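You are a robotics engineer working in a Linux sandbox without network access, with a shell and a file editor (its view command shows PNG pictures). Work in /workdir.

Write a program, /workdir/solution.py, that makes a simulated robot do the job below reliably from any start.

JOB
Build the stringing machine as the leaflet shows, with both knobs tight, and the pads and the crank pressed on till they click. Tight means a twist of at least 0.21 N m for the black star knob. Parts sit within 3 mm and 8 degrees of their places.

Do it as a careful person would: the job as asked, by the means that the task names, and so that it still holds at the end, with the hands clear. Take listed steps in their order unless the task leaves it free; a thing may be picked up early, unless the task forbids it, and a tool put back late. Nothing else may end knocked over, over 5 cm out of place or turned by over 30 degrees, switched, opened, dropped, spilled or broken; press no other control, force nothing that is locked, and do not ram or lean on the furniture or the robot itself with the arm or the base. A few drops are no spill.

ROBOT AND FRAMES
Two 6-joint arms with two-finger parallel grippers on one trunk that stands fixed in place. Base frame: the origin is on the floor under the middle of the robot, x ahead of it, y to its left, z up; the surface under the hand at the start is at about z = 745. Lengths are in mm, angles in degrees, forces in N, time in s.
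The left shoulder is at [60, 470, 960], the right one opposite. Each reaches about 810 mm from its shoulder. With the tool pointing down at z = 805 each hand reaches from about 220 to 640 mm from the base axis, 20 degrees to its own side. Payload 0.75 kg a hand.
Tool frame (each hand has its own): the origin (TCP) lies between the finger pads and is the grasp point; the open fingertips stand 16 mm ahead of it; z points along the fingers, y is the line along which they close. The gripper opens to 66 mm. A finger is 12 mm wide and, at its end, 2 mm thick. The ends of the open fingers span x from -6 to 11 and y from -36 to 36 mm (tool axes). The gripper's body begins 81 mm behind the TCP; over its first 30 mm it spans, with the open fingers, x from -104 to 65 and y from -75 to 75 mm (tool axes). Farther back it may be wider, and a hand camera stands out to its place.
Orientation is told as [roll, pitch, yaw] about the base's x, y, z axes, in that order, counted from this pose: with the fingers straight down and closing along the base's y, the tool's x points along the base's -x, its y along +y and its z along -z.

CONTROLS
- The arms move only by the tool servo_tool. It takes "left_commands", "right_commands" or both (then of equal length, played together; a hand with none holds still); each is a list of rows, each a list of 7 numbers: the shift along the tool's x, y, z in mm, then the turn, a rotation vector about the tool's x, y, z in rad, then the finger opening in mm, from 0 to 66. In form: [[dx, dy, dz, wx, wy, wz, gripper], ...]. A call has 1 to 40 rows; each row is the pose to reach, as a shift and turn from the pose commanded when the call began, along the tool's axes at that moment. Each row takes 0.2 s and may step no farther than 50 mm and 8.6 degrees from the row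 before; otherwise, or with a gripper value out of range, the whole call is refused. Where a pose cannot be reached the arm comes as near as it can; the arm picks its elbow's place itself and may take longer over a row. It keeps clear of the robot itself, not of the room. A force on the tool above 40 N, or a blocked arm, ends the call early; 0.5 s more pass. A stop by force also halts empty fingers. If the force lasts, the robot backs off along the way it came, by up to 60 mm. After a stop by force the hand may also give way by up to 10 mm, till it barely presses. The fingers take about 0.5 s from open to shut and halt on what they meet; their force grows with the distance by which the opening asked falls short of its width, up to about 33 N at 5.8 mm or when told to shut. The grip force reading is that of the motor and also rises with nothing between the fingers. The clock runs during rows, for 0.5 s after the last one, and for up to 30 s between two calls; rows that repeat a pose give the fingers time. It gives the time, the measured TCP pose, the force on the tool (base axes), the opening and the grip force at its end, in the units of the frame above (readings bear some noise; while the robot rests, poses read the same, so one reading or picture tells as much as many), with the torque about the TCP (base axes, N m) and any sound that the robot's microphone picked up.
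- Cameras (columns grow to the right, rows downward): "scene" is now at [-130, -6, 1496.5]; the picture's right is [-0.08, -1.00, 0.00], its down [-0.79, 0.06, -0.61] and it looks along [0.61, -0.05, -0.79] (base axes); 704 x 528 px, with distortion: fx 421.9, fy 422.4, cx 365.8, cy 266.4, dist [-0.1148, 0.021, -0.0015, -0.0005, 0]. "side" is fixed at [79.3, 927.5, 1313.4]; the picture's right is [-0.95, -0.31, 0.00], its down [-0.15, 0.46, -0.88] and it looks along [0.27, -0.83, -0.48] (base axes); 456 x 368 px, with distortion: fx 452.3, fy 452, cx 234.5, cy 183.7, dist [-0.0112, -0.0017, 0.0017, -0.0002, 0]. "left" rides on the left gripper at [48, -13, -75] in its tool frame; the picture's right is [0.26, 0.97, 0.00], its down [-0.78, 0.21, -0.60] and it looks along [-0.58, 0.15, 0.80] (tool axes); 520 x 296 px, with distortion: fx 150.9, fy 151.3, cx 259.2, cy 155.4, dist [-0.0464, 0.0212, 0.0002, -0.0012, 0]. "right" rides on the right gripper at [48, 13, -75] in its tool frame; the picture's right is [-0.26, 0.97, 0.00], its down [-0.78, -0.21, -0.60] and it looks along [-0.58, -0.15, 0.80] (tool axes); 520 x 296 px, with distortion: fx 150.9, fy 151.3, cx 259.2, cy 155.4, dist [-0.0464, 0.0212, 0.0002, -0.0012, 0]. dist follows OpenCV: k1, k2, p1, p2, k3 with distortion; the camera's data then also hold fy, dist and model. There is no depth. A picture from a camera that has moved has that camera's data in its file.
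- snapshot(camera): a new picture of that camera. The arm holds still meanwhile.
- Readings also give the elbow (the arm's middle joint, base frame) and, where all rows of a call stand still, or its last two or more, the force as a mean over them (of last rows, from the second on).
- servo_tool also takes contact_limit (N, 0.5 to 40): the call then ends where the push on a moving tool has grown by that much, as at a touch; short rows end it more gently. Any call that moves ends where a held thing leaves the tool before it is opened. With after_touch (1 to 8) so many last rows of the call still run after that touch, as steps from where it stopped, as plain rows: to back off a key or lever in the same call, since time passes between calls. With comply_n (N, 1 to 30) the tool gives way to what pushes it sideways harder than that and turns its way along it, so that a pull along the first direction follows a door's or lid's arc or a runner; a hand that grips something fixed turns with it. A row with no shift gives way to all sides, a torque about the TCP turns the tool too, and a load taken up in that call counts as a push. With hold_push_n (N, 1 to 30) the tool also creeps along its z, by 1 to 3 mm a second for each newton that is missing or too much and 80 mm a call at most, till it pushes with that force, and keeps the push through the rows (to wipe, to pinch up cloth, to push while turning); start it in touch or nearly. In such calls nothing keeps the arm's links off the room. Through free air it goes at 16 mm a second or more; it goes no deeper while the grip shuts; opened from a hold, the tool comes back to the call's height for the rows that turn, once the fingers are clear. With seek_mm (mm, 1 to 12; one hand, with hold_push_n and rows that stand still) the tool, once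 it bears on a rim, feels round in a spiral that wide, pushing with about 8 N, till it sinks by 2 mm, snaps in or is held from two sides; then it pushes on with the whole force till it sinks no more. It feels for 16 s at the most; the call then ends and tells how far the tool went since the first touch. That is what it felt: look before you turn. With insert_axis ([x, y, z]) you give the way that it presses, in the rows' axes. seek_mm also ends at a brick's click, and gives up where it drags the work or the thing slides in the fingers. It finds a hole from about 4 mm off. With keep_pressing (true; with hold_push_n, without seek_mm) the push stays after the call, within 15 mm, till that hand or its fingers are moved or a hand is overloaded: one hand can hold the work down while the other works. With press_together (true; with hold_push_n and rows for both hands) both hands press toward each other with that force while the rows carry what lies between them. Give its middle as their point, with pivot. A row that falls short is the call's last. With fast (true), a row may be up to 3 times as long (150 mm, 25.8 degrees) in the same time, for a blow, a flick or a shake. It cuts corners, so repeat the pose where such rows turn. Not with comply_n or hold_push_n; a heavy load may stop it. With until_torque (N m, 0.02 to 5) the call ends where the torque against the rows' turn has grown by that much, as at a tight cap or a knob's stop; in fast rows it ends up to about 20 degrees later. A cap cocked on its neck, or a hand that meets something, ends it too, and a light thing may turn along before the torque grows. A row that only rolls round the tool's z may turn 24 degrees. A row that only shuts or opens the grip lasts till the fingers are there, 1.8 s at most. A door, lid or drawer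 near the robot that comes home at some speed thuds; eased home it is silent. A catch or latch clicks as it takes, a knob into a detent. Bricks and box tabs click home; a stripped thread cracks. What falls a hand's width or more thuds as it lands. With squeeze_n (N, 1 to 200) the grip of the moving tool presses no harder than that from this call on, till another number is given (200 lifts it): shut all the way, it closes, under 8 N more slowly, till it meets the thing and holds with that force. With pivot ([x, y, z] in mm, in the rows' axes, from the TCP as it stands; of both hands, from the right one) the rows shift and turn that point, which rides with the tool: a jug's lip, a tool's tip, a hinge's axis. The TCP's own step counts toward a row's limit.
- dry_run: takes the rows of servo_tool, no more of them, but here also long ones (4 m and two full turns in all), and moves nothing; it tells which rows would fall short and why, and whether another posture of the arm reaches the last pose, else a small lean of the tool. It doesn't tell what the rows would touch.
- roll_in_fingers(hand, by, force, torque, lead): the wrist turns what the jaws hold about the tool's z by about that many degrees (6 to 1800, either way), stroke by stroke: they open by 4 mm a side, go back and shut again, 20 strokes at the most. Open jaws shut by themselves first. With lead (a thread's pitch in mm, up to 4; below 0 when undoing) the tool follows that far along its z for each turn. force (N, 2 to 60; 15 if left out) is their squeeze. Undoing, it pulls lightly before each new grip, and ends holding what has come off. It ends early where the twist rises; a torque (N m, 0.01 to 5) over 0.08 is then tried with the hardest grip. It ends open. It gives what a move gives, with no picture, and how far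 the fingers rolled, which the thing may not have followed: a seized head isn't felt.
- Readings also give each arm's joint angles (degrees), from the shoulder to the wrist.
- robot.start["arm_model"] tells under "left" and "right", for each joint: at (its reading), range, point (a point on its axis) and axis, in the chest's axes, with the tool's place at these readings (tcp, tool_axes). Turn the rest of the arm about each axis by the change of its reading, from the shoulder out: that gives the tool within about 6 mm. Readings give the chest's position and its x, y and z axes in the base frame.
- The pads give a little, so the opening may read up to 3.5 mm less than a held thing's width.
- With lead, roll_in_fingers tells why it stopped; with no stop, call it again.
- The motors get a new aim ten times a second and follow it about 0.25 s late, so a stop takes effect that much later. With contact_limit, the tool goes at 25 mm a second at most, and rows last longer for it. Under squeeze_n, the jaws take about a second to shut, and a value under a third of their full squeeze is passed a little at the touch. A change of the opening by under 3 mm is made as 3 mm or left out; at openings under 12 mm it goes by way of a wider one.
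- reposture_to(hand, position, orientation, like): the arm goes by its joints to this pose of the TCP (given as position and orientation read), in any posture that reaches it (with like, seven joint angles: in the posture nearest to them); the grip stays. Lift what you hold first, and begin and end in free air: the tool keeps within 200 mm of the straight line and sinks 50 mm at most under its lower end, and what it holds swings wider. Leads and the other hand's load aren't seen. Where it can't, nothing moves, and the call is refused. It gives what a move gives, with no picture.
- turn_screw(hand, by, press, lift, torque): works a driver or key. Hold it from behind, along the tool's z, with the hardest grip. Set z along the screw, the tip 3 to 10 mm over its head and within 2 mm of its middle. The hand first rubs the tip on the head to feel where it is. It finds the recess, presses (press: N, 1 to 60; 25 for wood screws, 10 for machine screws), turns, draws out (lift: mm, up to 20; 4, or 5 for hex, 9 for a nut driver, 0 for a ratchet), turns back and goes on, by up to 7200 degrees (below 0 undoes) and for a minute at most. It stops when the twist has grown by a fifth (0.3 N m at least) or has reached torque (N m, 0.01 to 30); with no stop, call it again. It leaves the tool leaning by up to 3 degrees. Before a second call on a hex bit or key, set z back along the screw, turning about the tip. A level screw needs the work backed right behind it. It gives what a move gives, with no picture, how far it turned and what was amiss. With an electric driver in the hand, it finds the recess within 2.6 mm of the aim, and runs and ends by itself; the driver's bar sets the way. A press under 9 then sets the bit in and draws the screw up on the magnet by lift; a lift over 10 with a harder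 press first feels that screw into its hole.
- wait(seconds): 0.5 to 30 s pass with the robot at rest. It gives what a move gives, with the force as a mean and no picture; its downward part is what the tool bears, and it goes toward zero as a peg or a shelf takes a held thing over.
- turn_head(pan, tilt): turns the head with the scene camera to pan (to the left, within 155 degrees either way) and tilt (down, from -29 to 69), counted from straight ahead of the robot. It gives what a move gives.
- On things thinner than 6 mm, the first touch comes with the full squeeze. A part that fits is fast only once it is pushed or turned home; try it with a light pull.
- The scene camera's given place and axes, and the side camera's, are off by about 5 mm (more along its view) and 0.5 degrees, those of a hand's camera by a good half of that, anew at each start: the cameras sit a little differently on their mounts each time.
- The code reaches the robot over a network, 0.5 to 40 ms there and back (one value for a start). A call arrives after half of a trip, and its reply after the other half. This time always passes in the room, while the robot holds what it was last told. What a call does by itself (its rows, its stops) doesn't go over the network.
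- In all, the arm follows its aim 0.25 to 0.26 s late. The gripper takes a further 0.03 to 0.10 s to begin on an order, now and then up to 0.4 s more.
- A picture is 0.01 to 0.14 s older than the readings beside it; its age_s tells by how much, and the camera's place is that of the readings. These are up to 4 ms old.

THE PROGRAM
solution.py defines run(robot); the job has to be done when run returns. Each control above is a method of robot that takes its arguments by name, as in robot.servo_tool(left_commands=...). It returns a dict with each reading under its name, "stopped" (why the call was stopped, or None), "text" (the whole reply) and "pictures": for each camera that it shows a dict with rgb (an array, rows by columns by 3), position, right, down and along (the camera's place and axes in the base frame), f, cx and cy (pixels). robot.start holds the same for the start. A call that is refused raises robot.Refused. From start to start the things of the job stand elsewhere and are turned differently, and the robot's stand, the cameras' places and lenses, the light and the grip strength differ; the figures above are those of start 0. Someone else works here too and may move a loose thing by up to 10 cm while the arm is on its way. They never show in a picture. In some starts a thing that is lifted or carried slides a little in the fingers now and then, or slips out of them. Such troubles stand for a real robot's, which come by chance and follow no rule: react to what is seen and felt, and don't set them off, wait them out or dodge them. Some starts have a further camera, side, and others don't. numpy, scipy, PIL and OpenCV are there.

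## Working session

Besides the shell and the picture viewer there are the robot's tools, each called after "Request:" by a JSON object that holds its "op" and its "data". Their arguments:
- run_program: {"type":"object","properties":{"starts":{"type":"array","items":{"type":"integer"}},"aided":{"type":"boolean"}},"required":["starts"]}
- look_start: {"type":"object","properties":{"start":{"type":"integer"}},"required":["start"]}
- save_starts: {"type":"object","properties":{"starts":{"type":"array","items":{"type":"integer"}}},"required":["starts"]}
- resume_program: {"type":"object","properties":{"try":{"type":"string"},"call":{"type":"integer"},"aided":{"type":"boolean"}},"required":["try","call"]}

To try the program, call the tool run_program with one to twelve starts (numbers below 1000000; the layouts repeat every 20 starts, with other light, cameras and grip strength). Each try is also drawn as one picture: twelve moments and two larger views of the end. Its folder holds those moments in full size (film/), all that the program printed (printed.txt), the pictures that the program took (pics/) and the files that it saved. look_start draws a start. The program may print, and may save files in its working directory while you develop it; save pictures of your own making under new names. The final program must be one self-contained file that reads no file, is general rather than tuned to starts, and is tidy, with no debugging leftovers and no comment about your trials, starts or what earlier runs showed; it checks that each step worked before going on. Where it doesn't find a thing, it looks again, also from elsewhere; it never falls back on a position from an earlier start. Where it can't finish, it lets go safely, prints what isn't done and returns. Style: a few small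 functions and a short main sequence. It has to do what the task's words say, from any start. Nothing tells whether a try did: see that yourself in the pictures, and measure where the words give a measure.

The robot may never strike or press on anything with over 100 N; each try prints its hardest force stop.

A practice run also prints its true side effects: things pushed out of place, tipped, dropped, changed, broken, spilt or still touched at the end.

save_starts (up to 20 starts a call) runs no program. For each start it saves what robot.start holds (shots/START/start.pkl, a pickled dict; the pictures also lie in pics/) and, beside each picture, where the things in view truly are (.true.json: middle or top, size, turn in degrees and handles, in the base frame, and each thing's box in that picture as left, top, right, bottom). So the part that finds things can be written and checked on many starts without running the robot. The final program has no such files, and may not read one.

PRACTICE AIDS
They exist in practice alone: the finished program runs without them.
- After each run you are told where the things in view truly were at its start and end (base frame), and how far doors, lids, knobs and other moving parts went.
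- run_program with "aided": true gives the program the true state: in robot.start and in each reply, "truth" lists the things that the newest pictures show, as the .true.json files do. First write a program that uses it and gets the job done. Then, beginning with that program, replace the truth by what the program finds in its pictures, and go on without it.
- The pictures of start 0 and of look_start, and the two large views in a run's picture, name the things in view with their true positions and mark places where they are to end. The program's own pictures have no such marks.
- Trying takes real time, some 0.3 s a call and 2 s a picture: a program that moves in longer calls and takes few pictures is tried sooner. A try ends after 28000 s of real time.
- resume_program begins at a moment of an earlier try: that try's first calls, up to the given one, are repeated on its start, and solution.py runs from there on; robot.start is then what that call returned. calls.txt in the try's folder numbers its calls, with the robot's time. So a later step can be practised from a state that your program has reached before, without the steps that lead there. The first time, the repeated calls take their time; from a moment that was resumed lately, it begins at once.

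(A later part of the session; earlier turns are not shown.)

```bash
cd /workdir; cat src/l_build.py; cat dbg.py
```

```text
# ---------------------------------------------------------------- building


def helping(world, step):
    """The arm that holds the bar down during a step, its pose for that if it has one, and its hand there."""
    side = step.side(world)
    arm = world.arms[int(side > 0)]
    tool = holding_pose(world, arm, step.seat(world)[:3, 3]) if side else None
    return arm, tool, [] if tool is None else hand_at(tool, 0)


def lower(arm, tool, step):
    """Lowers the held part past each of the step's entries, feeling for the way where it catches."""
    for entry in step.entries:
        if arm.above(tool) > entry - 3:
            arm.slide_to(shifted(tool, Z * (entry - 7)), 0.15)
        if arm.above(tool) > entry - 3:
            arm.seek(6)
            if arm.above(tool) > entry - 3:
                return False
            tool = pose(np.r_[arm.tool()[:2, 3], tool[2, 3]], tool[:3, :3])
    if not step.screws and arm.above(tool) > 2:
        arm.slide_to(shifted(tool, -Z), 0.18)
    return step.screws or arm.above(tool) < 5


def press(arm, limit):
    """Pushes down harder and harder till something clicks, and takes the push off again."""
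    start = arm.aim
    while not arm.clicked and arm.reading("contact_force")[2] < limit and abs(arm.aim - start).max() < 8 * DEG:
        if not arm.bear_down(3):
            break
    arm.follow([arm.joints], 0.2)
    return arm.clicked


def mount(world, step):
    """Fetches a part and sets it in the step's place."""
    helper, holding, beside = helping(world, step)
    side, seat, top = step.side(world), step.seat(world), step.entries[0]
    arm, at = fetch(world, step.kind, side, lambda part: Station(world, part, seat, top + 22, False, side, beside),
                    lambda last: hold_down(world, helper, holding) if last else let_up(world))
    like, arm.clicked = inverse(seat) @ at, False
    for _ in range(3):
        tool = hover(world, arm, lambda: step.seat(world) @ like, top + 6)
        if lower(arm, tool, step):
            break
        arm.slide_to(shifted(arm.tool(), Z * (top + 16 - arm.above(tool))), 0.25)
    else:
        raise Setback(f"the {step.kind.name} doesn't go on")
    step.fast = press(arm, 30) if step.clicks else not step.screws
    step.hold(world, let_go(world, arm, top + 22), like if step.screws else np.eye(4))
    let_up(world)


def gauge(world, step):
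    """Looks at the step's place and gives the part's height over its seat; raises Setback if it isn't there."""
    part = step.part
    views = world.look_round(part)
    world.measure(views, [part])
    world.built.remove(part)
    tries = []
    turns = {"knob": (0, 20, 40), "bar": range(-24, 25, 3), "fork": (-4, 0, 4)}.get(step.kind.name, (0,))
    for height, turn in itertools.product((0, 3.5, 7.5, *step.entries), turns):
        trial = Part(step.kind, step.seat(world) @ flat(0, 0, height, turn * DEG))
        trial.sure = sureness([0.7, 0.7, 3], [1, 1, step.play])
        fit(views, [trial], world.things(), (3, 2, 1.5), still=True)
        tries.append((merit(world, trial, views) - height / 400, trial.pose))
    share, seen = max(tries, key=lambda t: t[0])
    world.last_seen, found = part.middle(), inverse(step.seat(world)) @ seen
    if share < 0.25:
        step.part = None
        raise Setback(f"the {step.kind.name} isn't in its place")
    step.hold(world, part, flat(0, 0, found[2, 3] * (found[2, 3] > SEATED), yaw_of(found)))
    world.measure(views)
    return found[2, 3]


def push_home(world, step):
    """Presses the part down with the shut fingertips."""
    part, side = step.part, step.side(world)
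    helper, holding, beside = helping(world, step)
    spot = carry(part.pose, [8 * (step.kind.name == "crank"), 0, part.shape.hulls[0][:, 2].max()])
    arm = helper.other if side else world.nearer_arm(spot)
    tool = poke_at(world, arm, spot, beside)[1]
    if tool is None:
        raise Setback(f"no hand can press the {step.kind.name}")
    hold_down(world, helper, holding)
    arm.clicked = False
    touch(world, arm, tool)
    step.fast |= press(arm, 35 if step.clicks else 16)
    arm.slide_to(drawn_back(arm.tool(), 35))
    let_up(world)


def tighten(arm, strokes, height):
    """Turns on in small steps from where the knob began to resist. Tells if the twist rose enough."""
    start, gap = strokes.angle(arm.tool()), arm.gap
    for angle in np.arange(start, start + strokes.SPARE, 1.5):
        step = arm.joints_to(strokes.tool(angle + 1.5, height)) - arm.joints_to(strokes.tool(angle, height))
        arm.send([arm.aim + step] * 2)
        twist = arm.reading("ft_torque")[2]
        if (twist > TIGHT and angle > start + 4) or (twist > 0.45 and arm.gap > gap + 1.2):
            return True
    return False


def screw_down(world, step, height):
    """Turns the knob down stroke by stroke till it is tight."""
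    helper, holding, beside = helping(world, step)
    arm, knob = helper.other, step.part
    strokes = plan_strokes(world, arm, knob, step.seat(world), beside)
    hold_down(world, helper, holding)
    arm.opening = strokes.OPENING
    world.travel(arm, arm.joints_to(strokes.tool(0, 45)))
    view = arm.look()
    world.measure([view])
    strokes.seat = shifted(strokes.seat, (view.guess @ inverse(view.pose) @ step.seat(world) - strokes.seat)[:3, 3])
    arm.slide_to(strokes.tool(0, height))
    for _ in range(int((height / PITCH + 2) * 360 / strokes.span)):
        arm.settle(strokes.tool(0, height), 1.5)
        arm.fingers_to(0)
        if not 22 < arm.gap < 35:
            raise Setback("the fingers missed the knob")
        turned = arm.send(arm.aims_for(arm.joints_to(strokes.arc(0, strokes.span, height - 1.5)[1:])), until_torque=0.25)
        step.fast = not turned and tighten(arm, strokes, height)
        angle = strokes.angle(arm.tool())
        height = max(height - PITCH * angle / 360, 0)
        arm.fingers_to(strokes.OPENING)
        if step.fast:
            break
        if arm.adrift:
            arm.jump_to(arm.joints)
        arm.follow(arm.joints_to(strokes.arc(angle, 0, height + 1)), 1.3)
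    arm.slide_to(shifted(arm.tool(), Z * 35))
    let_up(world)


def recover(world):
    """Frees both hands and finds what has gone missing."""
    for arm in world.arms:
        if not (arm.held or arm.pressing) and world.room(hand_at(arm.tool(), arm.gap), world.boards, 15) < 15 or arm.tool()[2, 3] < 810:
            arm.fingers_to(arm.opening if arm.held else min(max(arm.opening, arm.gap + 9), OPEN))
            arm.slide_to(backed_off(arm.tool(), 45))
    let_up(world)
    for arm in world.arms:
        if arm.held:
            put_aside(world, arm)
    search_for_missing(world)


def persist(world, action, *arguments):
    """Repeats an action, recovering from each setback, till it tells that it has worked."""
    troubled = False
    for _ in range(10):
        try:
            if troubled:
                recover(world)
            troubled = False
            if action(world, *arguments):
                return True
        except (Setback, world.robot.Refused) as trouble:
            print(f"trying again: {trouble}")
            troubled = True
    return False


def advance(world, step):
    """Does what a step still needs. True once the part is seen in its place and is fast."""
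    if step.part is None:
        mount(world, step)
    height = gauge(world, step)
    if step.fast and height < SEATED:
        return True
    if step.screws and height < 11:
        screw_down(world, step, height)
    elif step.kind.name in ("pin", "pad", "crank") and height < step.entries[0] - 3:
        push_home(world, step)
    else:
        step.take_back(world)
    return False


def straighten(world, steps):
    """Takes the play out of the bar's heading by closing the fingers round it, or round a fork's tail."""
    bar, forks = steps[1], [step.part for step in steps if step.kind.name == "fork" and step.part]
    gauge(world, bar)
    askew = yaw_of(inverse(bar.seat(world)) @ bar.part.pose)
    if abs(askew) < 0.5 * DEG:
        return True
    error = bar.part.pose @ flat(0, 0, 0, -askew) @ inverse(bar.part.pose)
    grips = Grips(FORK, grip_at((-29, 0, 4.6), Y, 28, (4,))) if forks else Grips(BAR, grip_at((110, 0, 7), Y, 48, (4,), 0, BOTH))
    stations = [Station(world, part, part.pose, 40, True, grips=grips) for part in forks or [bar.part]]
    station = min(stations, key=lambda station: station.costs.min())
    index = station.best()
    arm, tool, width = world.arms[index[0]], station.tools[index[1:]], grips.widths[0]
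    arm.opening = width + 18
    world.travel(arm, arm.joints_to(shifted(tool, Z * 40)))
    view = arm.look()
    world.measure([view])
    as_read = view.guess @ inverse(view.pose)
    arm.slide_to(as_read @ tool, 0.25)
    arm.slide_to(as_read @ error @ tool, 0.1)
    arm.settle(as_read @ error @ tool, 0.7)
    for opening in (width + 8, width + 4, width, width + 18):
        arm.fingers_to(opening)
    arm.slide_to(shifted(arm.tool(), Z * 40))
    return False


def survey(world):
    views = world.get_bearings()
    world.last_seen = world.base.pose[:3, 3]
    search(world, table_spots(world), views, FLOORS[:2])
    search_for_missing(world)


def build(world, steps):
    for step in steps:
        if step.kind.name == "pin":
            persist(world, straighten, steps)
        step.done = persist(world, advance, step)
        if not step.done:
            return
    persist(world, straighten, steps)
    steps[2].done = persist(world, advance, steps[2])


def run(robot):
    world, steps = World(robot), leaflet()
    try:
        survey(world)
        build(world, steps)
    except (Setback, robot.Refused) as trouble:
        print(f"giving up: {trouble}")
    for arm in world.arms:
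        world.park(arm)
    undone = [step.kind.name for step in steps if not step.done]
    print(f"not done: {', '.join(undone)}" if undone else "the stringing machine is built")

# ======== development harness (not part of the final program)
import pickle,time,builtins,traceback
np.set_printoptions(precision=1,suppress=True,linewidth=200)
RESUME=('028_start41',441)
TR=open('trace.txt','w');VIEWS=[];D=[1,1,1,57.3,57.3,57.3];G={}
NAMES={'white bearing ring':'ring','turntable bar':'bar','yellow lock pin':'pin','black tower':'tower','support fork':'fork','toothed wheel':'wheel','green string drum':'drum','black star knob':'knob','red side pad':'pad','winding crank':'crank'}
class Spy:
    def __init__(s,r): s.r=r;s.start=r.start;s.Refused=r.Refused;s.n=RESUME[1] if RESUME else 0;s.t=0;s.truth=[];s.np=0
    def __getattr__(s,n):
        f=getattr(s.r,n)
        def g(**k):
            s.n+=1
            try: rep=f(**k)
            except s.Refused as e: s.n-=1;tr('REFUSED',n,e);raise
            s.t=rep.get('t',s.t);s.truth=rep.get('truth',s.truth) if n=='snapshot' else s.truth
            ex=[l.replace('the commanded pose is now the measured one','').replace('tool went since the first touch','').replace('it sank and bears again, or is held from two sides','sank').replace('stopped in row','stop')[:130] for l in rep['text'].split('\n') if not l.startswith(('t:','left','right','chest','head','stops so far'))]
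            if ex and n!='snapshot': tr('   >',*ex)
            return rep
        return g
def tr(*a): builtins.print('%d/%.0f'%(G['r'].n,G['r'].t),*a,file=TR,flush=True)
def print(*a): builtins.print(G['r'].n,*a);tr('PRINT',*a)
def lean(t): return int(np.degrees(np.arccos(np.clip(-t[2,2],-1,1))))
def truth(name,near):
    w=G['w'];off=w.furniture[0].pose[:3,3]*[1,1,0];ts=[t for t in G['r'].truth if NAMES.get(t['name'])==name]
    if not ts: return ''
    t=min(ts,key=lambda t:np.linalg.norm(t['centre']+off-near));return 'T%s y%.0f t%.0f'%(t['centre']+off-near,t['yaw'],t['tilt'])
def wrap(owner,name,after):
    f=globals()[name] if owner is None else getattr(owner,name)
    def g(*a,**k):
        pre=after.pre(*a) if hasattr(after,'pre') else None
        r=f(*a,**k);after(r,*a,**({'pre':pre} if hasattr(after,'pre') else {}));return r
    globals().__setitem__(name,g) if owner is None else setattr(owner,name,g)
def F(a): return 'F%s'%np.array(a.reading('contact_force'))
def snapshot_world(w): return dict(loose=[(p.kind.name,p.pose,p.merit,p.even,p.inspected) for p in w.loose],built=[(p.kind.name,p.pose) for p in w.built],held=[(a.held.kind.name,a.in_hand) if a.held else None for a in w.arms])
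def _look(v,a): VIEWS.append((G['r'].n,a.name,v,snapshot_world(G['w'])))
wrap(Arm,'look',_look)
CALLS=[]
def _play(r,a,*x):
    for b in (a,a.other): CALLS.append((G['r'].n,b.side,b is a,b.adrift,b.load,b.aim,b.joints,np.r_[b.reading('contact_force'),b.reading('ft_torque')],b.reading('joint angles')))
wrap(Arm,'play',_play)
wrap(None,'merit',lambda r,*a:(G.__setitem__('m',r),G.setdefault('ms',[]).append(r)))
wrap(None,'take',lambda r,w,a,s,i:tr('take',s.part.kind.name,a.name,r,'merit %.2f lean %d open %d gap %.1f'%(G['m'],lean(s.tools[i[1:]]),s.openings[i],a.gap),s.part.middle()))
wrap(None,'inspect',lambda r,w,p:tr('inspect',p.kind.name,'%.2f'%p.merit,p.even,p.middle(),p.pose[:3,2],truth(p.kind.name,p.middle())))
def _sight(r,w,a,pre): tr(' sight in_hand',gap_between(a.in_hand,pre)*D,'view',gap_between(r@a.tool(),a.tool())*D);VIEWS[-1][3].update(snapshot_world(w))
_sight.pre=lambda w,a:a.in_hand
wrap(None,'sight',_sight)
wrap(None,'hover',lambda r,w,a,p,h:tr(' hover lean',lean(r),gap_between(a.tool(),shifted(r,Z*h))*D))
wrap(None,'lower',lambda r,a,t,s:tr(' lower',r,gap_between(a.tool(),t)*D,F(a)))
wrap(None,'press',lambda r,a,l:tr(' press',r,F(a)))
wrap(Arm,'bear_down',lambda r,a,f:tr('  bear',a.name,f,F(a)) if f>5 or a.clicked or a.reading('contact_force')[2]>24 else None)
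wrap(None,'put',lambda r,w,a,at:tr('put',at[:3,3],at[:3,2]))
def _gauge(r,w,s,pre): tr('gauge',s.kind.name,'%.1f'%r,gap_between(inverse(s.seat(w))@s.part.pose,np.eye(4))*D,'m %.2f'%max(G['ms'][pre:]),truth(s.kind.name,s.part.middle()));VIEWS[-1][3].update(snapshot_world(w));VIEWS[-2][3].update(snapshot_world(w))
_gauge.pre=lambda *a:len(G.get('ms',[]))
wrap(None,'gauge',_gauge)
wrap(None,'tighten',lambda r,a,s,h:tr(' tighten',r,'h %.1f'%h,'M %.2f'%a.reading('ft_torque')[2],'gap',a.gap,'angle %.0f'%s.angle(a.tool())))
wrap(None,'plan_strokes',lambda r,*a:tr('strokes',r.span,lean(r.grip)))
wrap(None,'straighten',lambda r,w,s:tr('straighten',r))
wrap(None,'find_parts',lambda r,w,v,s,f:tr('found',len(v),'views',[(p.kind.name,*p.middle().round().astype(int).tolist(),round(float(p.merit),2)) for p in w.loose if p.views and p.views[0] in v],'missing',[k.name for k in w.missing()]))
def save_state(w,steps):
    d=dict(base=w.base.pose,boards=[b.pose for b in w.boards],fur=[b.pose for b in w.furniture],last=w.last_seen,arms=[{k:getattr(a,k) for k in ('errors','picture_offset','aim','trim','way','opening','adrift')} for a in w.arms],
           steps=[(s.fast,s.done,(s.part.pose,s.part.guess) if s.part else None) for s in steps],**snapshot_world(w))
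    pickle.dump(d,open('state_%d.pkl'%G['r'].n,'wb'))
def load_state(w,steps,fn):
    d=pickle.load(open(fn,'rb'));w.base=Body(BASE,d['base']);w.boards=[Body(BOARDS[s],p) for s,p in zip((1,-1),d['boards'])];w.furniture=[Body(s,p) for s,p in zip((PLATE,LEAFLET),d['fur'])];w.last_seen=d['last']
    for a,e in zip(w.arms,d['arms']): a.__dict__.update(e)
    for n,p,m,e,i in d['loose']: q=Part(KINDS[n],p);q.merit,q.even,q.inspected=m,e,i;w.loose.append(q)
    for s,(f,dn,p) in zip(steps,d['steps']):
        s.fast,s.done=f,dn
        if p: s.hold(w,Part(s.kind,p[0]),inverse(s.at)@p[1]);s.part.pose=p[0]
_persist,_leaflet,_World,_survey,_run=persist,leaflet,World,survey,run
def persist(w,action,*a):
    if action is advance and a[0].done and a[0].kind.name!='pin': return True
    if RESUME and G['steps'][3].done and not G['steps'][-1].done and (action is straighten or a[0].kind.name=='pin'): return True
    save_state(w,G['steps']);tr('=====',a[0].kind.name if action is advance else 'straighten');return _persist(w,action,*a)
def leaflet(): G['steps']=_leaflet();return G['steps']
def World(r): G['w']=_World(r);return G['w']
def survey(w):
    if RESUME: load_state(w,G['steps'],'/workdir/runs/%s/state_%d.pkl'%RESUME)
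    else: _survey(w)
def run(robot):
    r=G['r']=Spy(robot);t0=time.time()
    if RESUME: r.start=dict(r.start,pictures={h:{'position':[0,0,0]} for h in ('left','right')})
    try: _run(r)
    except Exception: tr(traceback.format_exc());raise
    finally:
        w=G['w'];pickle.dump(dict(base=w.base and w.base.pose,boards=[b.pose for b in w.boards],fur=[b.pose for b in w.furniture],calls=CALLS,errors=[a.errors for a in w.arms],views=[dict(n=n,hand=h,pose=v.pose,tool=v.tool,gap=v.gap,joints=v.joints,told=v.told,**s) for n,h,v,s in VIEWS]),open('views.pkl','wb'))
        builtins.print('calls',r.n,'robot %.0f s'%r.t,'real %.0f s'%(time.time()-t0))
```

```bash
cd /workdir; cat src/i_plan.py src/h_kinds.py src/d_shapes.py
```

```text
# ---------------------------------------------------------------- choosing grips

HAND_CORNERS = np.vstack([carry(body.pose, body.shape.corners) for body in hand_at(np.eye(4), 50)])
HAND_CORNERS = HAND_CORNERS[ConvexHull(HAND_CORNERS).vertices]


def backed_off(tool, by):
    """The tool raised within the plane of its fingers."""
    return shifted(tool, by * unit(Z - tool[2, 1] * tool[:3, 1]))


def strain(joints):
    """A cost for postures near the joints' ends or with the arm stretched."""
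    spare = leeway(joints)
    cost = np.maximum(0, 1 - spare / 20) ** 2 * 8 + np.maximum(0, 55 - joints[..., 2] / DEG) / 8 + abs(joints[..., 5]) / 3
    return np.where(spare > 0, cost, np.inf)


def crowding(hand, other_hand):
    apart = clearance(hand, other_hand, 55)
    return (55 - apart) ** 2 / 200 if apart > 18 else np.inf


class Station:
    """A place for a part in its equally good poses, and the cost of each arm's each grip there.

    The costs first count the arm's posture only; check adds what the things nearby take of the room.
    beside holds the other hand, if that will be near.
    """

    def __init__(self, world, part, at, rise, taking, side=0, beside=(), grips=None):
        self.world, self.part, self.taking, self.beside = world, part, taking, beside
        self.grips = grips or part.kind.grips
        self.poses = at @ part.kind.likes
        self.tools = self.poses[:, None] @ self.grips.poses
        lean = np.degrees(np.arccos(np.clip(-self.tools[..., 2, 2], -1, 1)))
        lowest = (self.tools[..., 2, :3] @ HAND_CORNERS.T).min(-1) + self.tools[..., 2, 3]
        fair = (lean < 72) & (lowest > TABLE + 0.8) & (abs(self.tools[..., 2, 1]) < 0.6)
        self.costs, self.openings = np.full((2, *lean.shape), np.inf), {}
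        for costs, arm in zip(self.costs, world.arms):
            if arm.side * side >= 0:
                low, high = (strain(arm.joints_to(self.tools[fair] + pose(Z * up) - np.eye(4))) for up in (0, rise))
                costs[fair] = np.maximum(low, high) + (lean[fair] / 22) ** 2

    def check(self, index):
        """Finds the best opening for one arm, pose and grip, and charges for a lack of room."""
        world, tool, best = self.world, self.tools[index[1:]], (np.inf, None)
        own, others = [Body(self.part.shape, self.poses[index[1]])], [b for b in world.loose if b is not self.part]
        for extra, charge in ((18, 0), (12, 1), (7, 4)) if self.taking else ((9, 0),):
            opening = min(self.grips.widths[index[2]] + extra, OPEN)
            housing, *fingers = hand_at(tool, opening)
            wide = world.room([housing], [self.part], 16)
            flanks = [finger for up in (3, 12, 24) for finger in hand_at(backed_off(tool, up), opening)[1:]]
            beside = world.room(flanks, [self.part], 3.8) if wide > 4 else 0
            if beside > 1.5 and world.room(fingers, [self.part], 1) > 0.6 and clearance(flanks, own, 2) > 1:
                around = clearance(fingers, others, 8)
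                best = min(best, (charge + (16 - wide) ** 2 / 20 + (3.8 - beside) * 3 + (8 - around) ** 2 / 8, opening))
            if wide <= 4 or best[0] <= charge + 1:
                break
        self.costs[index] += best[0] + crowding([b for up in (0, 50) for b in hand_at(backed_off(tool, up), 50)], self.beside)
        self.openings[index] = best[1]

    def choice(self, arm, grip):
        return arm, int(self.costs[arm, :, grip].argmin()), grip

    def best(self):
        """The cheapest arm, pose and grip."""
        while np.isfinite(self.costs.min()):
            index = tuple(map(int, np.unravel_index(self.costs.argmin(), self.costs.shape)))
            if index in self.openings:
                return index
            self.check(index)
        raise Setback(f"no hand can get at the {self.part.kind.name}")


def free_spots(world, part, near):
    """Level places with room round them: the nearest to the given spot and a few more, spread out."""
    spots = table_spots(world, spacing=25)
    local = carry(inverse(world.base.pose), spots)
    spots = spots[(local[:, 0] > -400) & (local[:, 0] < 520) & (local[:, 1] < 130) & (spots[:, 0] > 250)]
    rim = level(circle(min(part.shape.radius, 90) + 12, sides=12), 0)
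    spots = np.array([np.r_[spot[:2], world.ground(spot + rim)[0]] for spot in spots if not np.ptp(world.ground(spot + rim))])
    things = np.vstack([carry(b.pose, b.shape.points) for b in world.things([part, *world.boards]) + world.furniture])
    gaps = cKDTree(things[:, :2]).query(spots[:, :2])[0] - part.shape.radius
    chosen = []
    for k in np.argsort(np.linalg.norm(spots - near, axis=1) / 8 - np.minimum(gaps, 70)):
        if gaps[k] > 12 and len(chosen) < 7 and all(np.linalg.norm(spots[k] - other) > 70 + 15 * len(chosen) for other in chosen):
            chosen.append(spots[k])
    return chosen


def stops_for(world, part, near, **options):
    """Stations where the part can be set down and taken anew."""
    kind, stops = part.kind, []
    for spot, rest in itertools.product(free_spots(world, part, near), kind.rests[kind.name == "pin":]):
        period = 360 // kind.turns if abs(rest[2, 2]) > 0.9 else 360
        for yaw in range(0, period, 30):
            at = shifted(laid(kind.shape, spin(Z * yaw * DEG) @ rest, 0), spot)
            if kind.shape.radius < 90 or world.room([Body(kind.shape, shifted(at, Z * 12))], [part], 10) > 9:
                stops.append(Station(world, part, at, 55, True, **options))
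    return stops


def best_chain(source, goal, stops):
    """The cost and the cheapest legs (from, to, arm, grip) that take a part to its goal, set down at stops on the way."""
    costs = source.grips.costs
    least = {station: station.costs.min(1) for station in (source, goal, *stops)}
    while True:
        ahead = [(least[goal] + costs, None)]
        table = np.array([least[stop] for stop in stops])
        for _ in range(2 if stops else 0):
            onward = table + (table + ahead[-1][0]).min((1, 2), keepdims=True) + 8
            ahead.append((onward.min(0) + costs / 4, onward.argmin(0)))
        totals = [(least[source] + cost).min() for cost, _ in ahead]
        if np.isinf(min(totals)):
            return np.inf, []
        legs, here = [], source
        for cost, via in ahead[int(np.argmin(totals))::-1]:
            arm, grip = np.unravel_index((least[here] + cost).argmin(), cost.shape)
            legs.append((here, goal if via is None else stops[via[arm, grip]], int(arm), int(grip)))
            here = legs[-1][1]
        unchecked = [(station, station.choice(*leg[2:])) for leg in legs for station in leg[:2]
                     if station.choice(*leg[2:]) not in station.openings]
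        if not unchecked:
            return min(totals), legs
        station, index = unchecked[0]
        station.check(index)
        least[station] = station.costs.min(1)


def next_leg(world, part, goal):
    """The first leg of the part's way to its goal, and the cost of the whole way."""
    source = Station(world, part, part.pose, 60, True)
    cost, legs = best_chain(source, goal, [])
    if cost > 18:
        cost, legs = best_chain(source, goal, stops_for(world, part, part.middle()))
    return cost, legs


def drawn_back(tool, by):
    """The tool raised and drawn back along its fingers."""
    return shifted(tool, by * unit(Z - tool[:3, 2]))


def poke_at(world, arm, spot, keep_off=(), without=()):
    """The cost and the tool pose that set the shut fingertips on the spot, well away from the bodies in keep_off."""
    choices, best = [], (np.inf, None)
    for out, aside, roll in itertools.product(range(-6, 67, 6), range(-40, 41, 10), range(-165, 166, 30)):
        axes = hand_axes(arm, spot, out, aside, roll)
        tips = np.array([[x, y, FINGER_TIP] for x in (1, 10.5) for y in (2, -2)]) @ axes.T
        tool = pose(spot - tips[tips[:, 2] < tips[:, 2].min() + 1].mean(0), axes)
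        cost = strain(arm.joints_to(np.array([tool, drawn_back(tool, 40)]))).max()
        choices.append((cost + (np.arccos(-axes[2, 2]) / (25 * DEG)) ** 2, tool))
    for cost, tool in sorted(choices, key=lambda choice: choice[0]):
        if cost >= best[0]:
            break
        housing, *fingers = hand_at(shifted(tool, Z * 5), 0)
        wide = world.room([housing], without, 25)
        if wide > 10 and world.room(fingers, without, 5) > 3.5:
            cost += (25 - wide) ** 2 / 40 + (40 - clearance([housing, *fingers], keep_off, 40)) ** 2 / 200
            best = min(best, (cost, tool), key=lambda choice: choice[0])
    return best


def holding_pose(world, arm, work):
    """Where the arm can hold the bar down so that it doesn't tip while the other hand presses at work, or None."""
    beyond_pin = carry(inverse(world.base.pose), work)[0] > 0
    spots = [(-22, 0, DECK + 26)] if beyond_pin else [(*BUSH, DECK + 45.7), (34, 0, DECK + 26)]
    for spot in carry(world.base.pose, spots):
        tool = poke_at(world, arm, spot, [Body(WORK_ROOM, pose(work))])[1]
        if tool is not None:
            return tool
    return None


class Strokes:
    """A way for a hand to turn a knob clockwise round its stud, through span degrees at a time."""

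    STEP, SPARE, OPENING = 6.0, 18.0, 48.0

    def __init__(self, seat, lean, span):
        axes = spin(Y * lean * DEG) @ POINTING_DOWN
        self.seat, self.span = seat, span
        self.grip = pose(Z * (15 + abs(lean) / 24) - axes @ [PAD_MIDDLE, 0, FINGER_TIP - 9], axes)

    def tool(self, angle, height):
        return self.seat @ flat(0, 0, height, -angle * DEG) @ self.grip

    def arc(self, start, end, height):
        count = int(np.ceil(abs(end - start) / self.STEP))
        return np.array([self.tool(angle, height) for angle in np.linspace(start, end, count + 1)])

    def angle(self, tool):
        turn = -yaw_of(inverse(self.seat) @ tool @ inverse(self.grip)) / DEG
        return self.span / 2 + wrapped(turn - self.span / 2, 360)

    def swept(self):
        tools = (*self.arc(0, self.span + self.SPARE, 0)[::3], self.tool(0, 45))
        return [body for tool in tools for body in hand_at(tool, self.OPENING)]


def plan_strokes(world, arm, knob, seat, beside):
    """The best strokes for a knob at its seat that keep clear of the other hand beside it."""
    choices = []
    for span, lean, start in itertools.product((180, 120, 60), range(-48, 49, 8), range(0, 360, 10)):
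        strokes = Strokes(seat @ flat(0, 0, 0, start * DEG), lean, span)
        joints = arm.joints_to(np.array([strokes.tool(0, 45), *strokes.arc(0, span + strokes.SPARE, 8)]))
        if abs(np.diff(joints[1:], axis=0)).max() < 14 * DEG:
            choices.append((strain(joints).max() + (lean / 14) ** 2 + 600 / span, strokes))
    best = (np.inf, None)
    for cost, strokes in sorted(choices, key=lambda choice: choice[0]):
        if cost + 1 >= best[0]:
            break
        if world.room(strokes.swept(), [knob], 3) > 2:
            best = min(best, (cost + crowding(strokes.swept(), beside), strokes), key=lambda choice: choice[0])
    if best[1] is None:
        raise Setback("no way to turn the knob was found")
    return best[1]


# ---------------------------------------------------------------- kinds of parts and where to take them

PAD_MIDDLE = 2.0
FINGER_TIP = 16.0


def grip_at(spot, across, width, depths, cost=0.0, flips=(1,), middle=PAD_MIDDLE):
    """Grips (tool pose in the part's frame, width, cost) that close across a spot, coming from all sides."""
    across = np.array(across, float)
    for flip, angle, (rank, depth) in itertools.product(flips, range(0, 360, 10), enumerate(depths)):
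        along = spin(across * angle * DEG) @ -Z
        axes = np.array([np.cross(across * flip, along), across * flip, along]).T
        yield pose(spot - axes @ [middle, 0, FINGER_TIP - depth], axes), width, cost + 0.7 * rank


class Grips:
    """Those of the grips that leave the hand clear of the shape."""

    def __init__(self, shape, grips, room=1.5):
        own = [Body(shape, np.eye(4))]
        grips = [grip for grip in grips if clearance(hand_at(grip[0], grip[1] + 9), own, 3) > room]
        self.poses, self.widths, self.costs = (np.array([grip[k] for grip in grips]) for k in range(3))


class Kind:
    """turns is how many times the part looks the same in a full turn; rests are the other ways that it can lie.

    paint gives its colour and the number of the solid that has it.
    """

    def __init__(self, name, shape, count, paint, turns, grips, rests=()):
        self.name, self.shape, self.count, self.turns, self.rests = name, shape, count, turns, [np.eye(3), *rests]
        self.grips = Grips(shape, itertools.chain(*grips))
        self.reversible = name in ("ring", "tower", "wheel", "drum")
        self.likes = np.array([flat(0, 0, 0, 2 * np.pi * k / turns) for k in range(turns)])
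        self.colour, (planes, middle, radius) = paint[0], shape.solids[paint[1]]
        points = middle + np.random.default_rng(0).uniform(-radius - 8, radius + 8, (40000, 3))
        depth = (points @ planes[:, :3].T + planes[:, 3]).max(1)
        self.core, self.halo = points[depth < -2][:30], points[(depth > 5) & (depth < 8)][:50]


ROUND, BOTH = 24, (1, -1)
RED, YELLOW, GREEN, BLACK, PALE, BROWN = range(6)
ON_SIDE, ON_HEAD = spin(Y * 90 * DEG), spin(Y * 180 * DEG)
KINDS = {kind.name: kind for kind in (
    Kind("bar", BAR, 1, (PALE, 0), 2, [grip_at((0, 0, 7), Y, 48, (5, 3.5, 2))]),
    Kind("fork", FORK, 2, (PALE, 0), 1, [grip_at((-8, 0, 4.6), X, 56, (3, 1.5), 0, BOTH),
                                         grip_at((-29, 0, 4.6), Y, 28, (3, 1.5), 12, BOTH)]),
    Kind("wheel", WHEEL, 1, (YELLOW, 0), ROUND, [grip_at((0, 0, 5), Y, 55, (3.5, 2, 0.5))]),
    Kind("ring", RING, 1, (PALE, 0), ROUND, [grip_at((0, 0, 6), Y, 54, (4, 2.5, 1))]),
    Kind("tower", TOWER, 2, (BLACK, 0), 4, [grip_at((0, 0, 27), Y, 40, (12, 8))], [ON_SIDE]),
    Kind("drum", DRUM, 1, (GREEN, 1), ROUND, [grip_at((0, 0, 17), Y, 44, (15, 12))], [ON_SIDE]),
    Kind("crank", CRANK, 1, (BLACK, 2), 1,
         [grip_at((0, 0, 6), Y, 22, (4, 2.5), 0, BOTH), grip_at((50, 0, 26), X, 16, (7, 5, 3), 30, BOTH),
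          grip_at((50, 0, 26), Y, 16, (7,), 30, BOTH)], [spin(X * 90 * DEG), spin(X * -90 * DEG)]),
    Kind("knob", KNOB, 2, (BLACK, 0), 6, [grip_at((0, 0, 15), Y, 28, (9, 6)), grip_at((0, 0, 15), X, 32, (9, 6), 6)],
         [ON_SIDE @ spin(Z * 90 * DEG), ON_HEAD]),
    Kind("pin", PIN, 1, (YELLOW, 0), ROUND, [grip_at((0, 0, 32), Y, 20, (9, 7, 4))], [ON_SIDE, ON_HEAD]),
    Kind("pad", PAD, 4, (RED, 0), ROUND, [grip_at((0, 0, 11), Y, 18, (7, 5, 3))], [ON_SIDE, ON_HEAD]),
    Kind("holder", HOLDER, 1, (BROWN, 0), ROUND, []))}


class Part(Body):
    def __init__(self, kind, at):
        super().__init__(kind.shape, at)
        self.kind, self.views, self.merit, self.even, self.inspected = kind, [], 0.0, True, False

    def plain(self):
        """Whether it was clearly seen to stand upright."""
        return self.merit > 0.55 and self.even and self.pose[2, 2] > 0.99

    def middle(self):
        return carry(self.pose, self.shape.middle)


# ---------------------------------------------------------------- the things of the job

TABLE = 745.0
BOARD = 9.0
DECK = 33.7
BUSH, SPINDLE, POST = (60, 0), (236.5, 0), 150
FORK_PINS = ((42, 70), (42, -70))

SLAB = prism(oblong(-165, 273.7, -59.4, 59.4), 3, DECK)
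BASE = Shape(
    [SLAB, rod(7.8, DECK, DECK + 36), rod(10.7, DECK, DECK + 12, BUSH), rod(23.3, DECK, DECK + 6, SPINDLE),
     rod(15.3, DECK, DECK + 46, SPINDLE), rod(5.4, DECK, DECK + 89.5, SPINDLE),
     prism(square(8, SPINDLE), DECK + 89.5, DECK + 100)],
    [(circle(4.3, BUSH, 16), DECK + 12, 1)]
    + [(circle(3.1, (x, y), 8), DECK + 0.5, 1) for x in (-146, 173.3) for y in (-44.8, 44.8)], spacing=4)
BOARDS = {1: Shape([prism(oblong(-165, 165, -99.7, 99.7), 0, BOARD)], spacing=6),
          -1: Shape([prism(oblong(-165, 165, -104.7, 104.7), 0, BOARD)], spacing=6)}


def through(outline, height):
    return [(outline, height, 1), (outline, 0, -1)]


def fork_arm(pin):
    way = unit(np.array([36, np.sign(pin[1]) * 50]))
    turns = np.linspace(-90, 90, 7) * DEG
    tip = pin + np.outer(np.cos(turns), way * 10.5) + np.outer(np.sin(turns), way[::-1] * [12, -12])
    return prism(np.r_[tip, np.array([[-8, 20], [17, 20]]) * np.sign(pin)], 0, 9.2)


RING = Shape([rod(27, 0, 12)], through(circle(8.3), 12))
BAR = Shape([prism(oblong(-170, 170, -24, 24), 0, 14)]
            + [solid for x in (-POST, POST) for solid in (prism(square(11.7, (x, 0)), 14, 67), rod(3.6, 67, 82, (x, 0)))],
            through(circle(8.3), 14) + through(circle(4.3, (60, 0), 16), 14) + through(circle(4.3, (-60, 0), 16), 14),
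            spacing=3)
PIN = Shape([rod(10, 22.3, 42, chamfer=1.1), rod(3.8, 0, 22.3)])
TOWER = Shape([prism(square(40), 0, 45)], through(square(13), 45))
FORK = Shape([prism(square(39.8), 0, 9.2), prism(oblong(-36, -20, -14, 14), 0, 9.2)]
             + [solid for pin in FORK_PINS for solid in (fork_arm(pin), rod(3.7, 9.2, 22, pin))], through(square(13), 9.2))
KNOB = Shape([prism(circle(14.2, sides=6), 8, 22), rod(8.7, 0, 8)], [(circle(3.7, sides=16), 0, -1)])
PAD = Shape([rod(9, 0, 20, chamfer=1.4)], [(circle(4, sides=16), 0, -1)])
WHEEL = Shape([rod(26, 0, 10.2)], through(circle(6.6, sides=16), 10.2))
DRUM = Shape([rod(22, 0, 4), rod(15, 4, 30), rod(22, 30, 34)], through(circle(6.1, sides=16), 34))
CRANK = Shape([prism(square(21.6), 0, 12.3), prism(oblong(10.8, 59.6, -6.5, 6.5), 0, 9.5), rod(8, 9.5, 40, (50, 0), 1.3)],
              through(square(9), 12.3))
HOLDER = Shape([rod(11.7, 0, 24)], [(circle(4.3, sides=16), 24, 1)])

FINGER = np.array([[10.5, 0, 16], [1, 0, 16], [10.5, 2, 16], [1, 2, 16], [27, 0, -42], [27, 10, -42], [-20, 0, -50],
                   [-20, 18, -50], [20, 20, -40]])
KNUCKLE = np.array([[x, y, z] for y in (0, 26) for x, z in
                    ((29, -46), (31, -52), (28, -58), (22, -81), (-24, -81), (-24, -50), (24, -42))])
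FINGERS = {side: Shape([FINGER * [1, side, 1], KNUCKLE * [1, side, 1]], spacing=4) for side in (1, -1)}
HOUSING = Shape([prism(oblong(-30, 30, -75, 75), -104, -81), prism(oblong(-32, 32, -40, 40), -225, -104),
                 prism(oblong(30, 65, -28, 28), -100, -66),
                 np.array([[x, y, z] for y in (-23, 23) for x, z in ((-30, -100), (-103, -94), (-113, -117), (-74, -137), (-30, -125))])],
                spacing=6)
PLATE = Shape([prism(oblong(-100, 181, -630, 630), 700, 834)], spacing=12)
LEAFLET = Shape([np.array([[x, y, z] for x in (-170, 320) for y, z in ((165, 0), (265, 290), (400, 0))])], spacing=12)
WORK_ROOM = Shape([rod(30, 0, 90), rod(85, 90, 260)], spacing=20)
```

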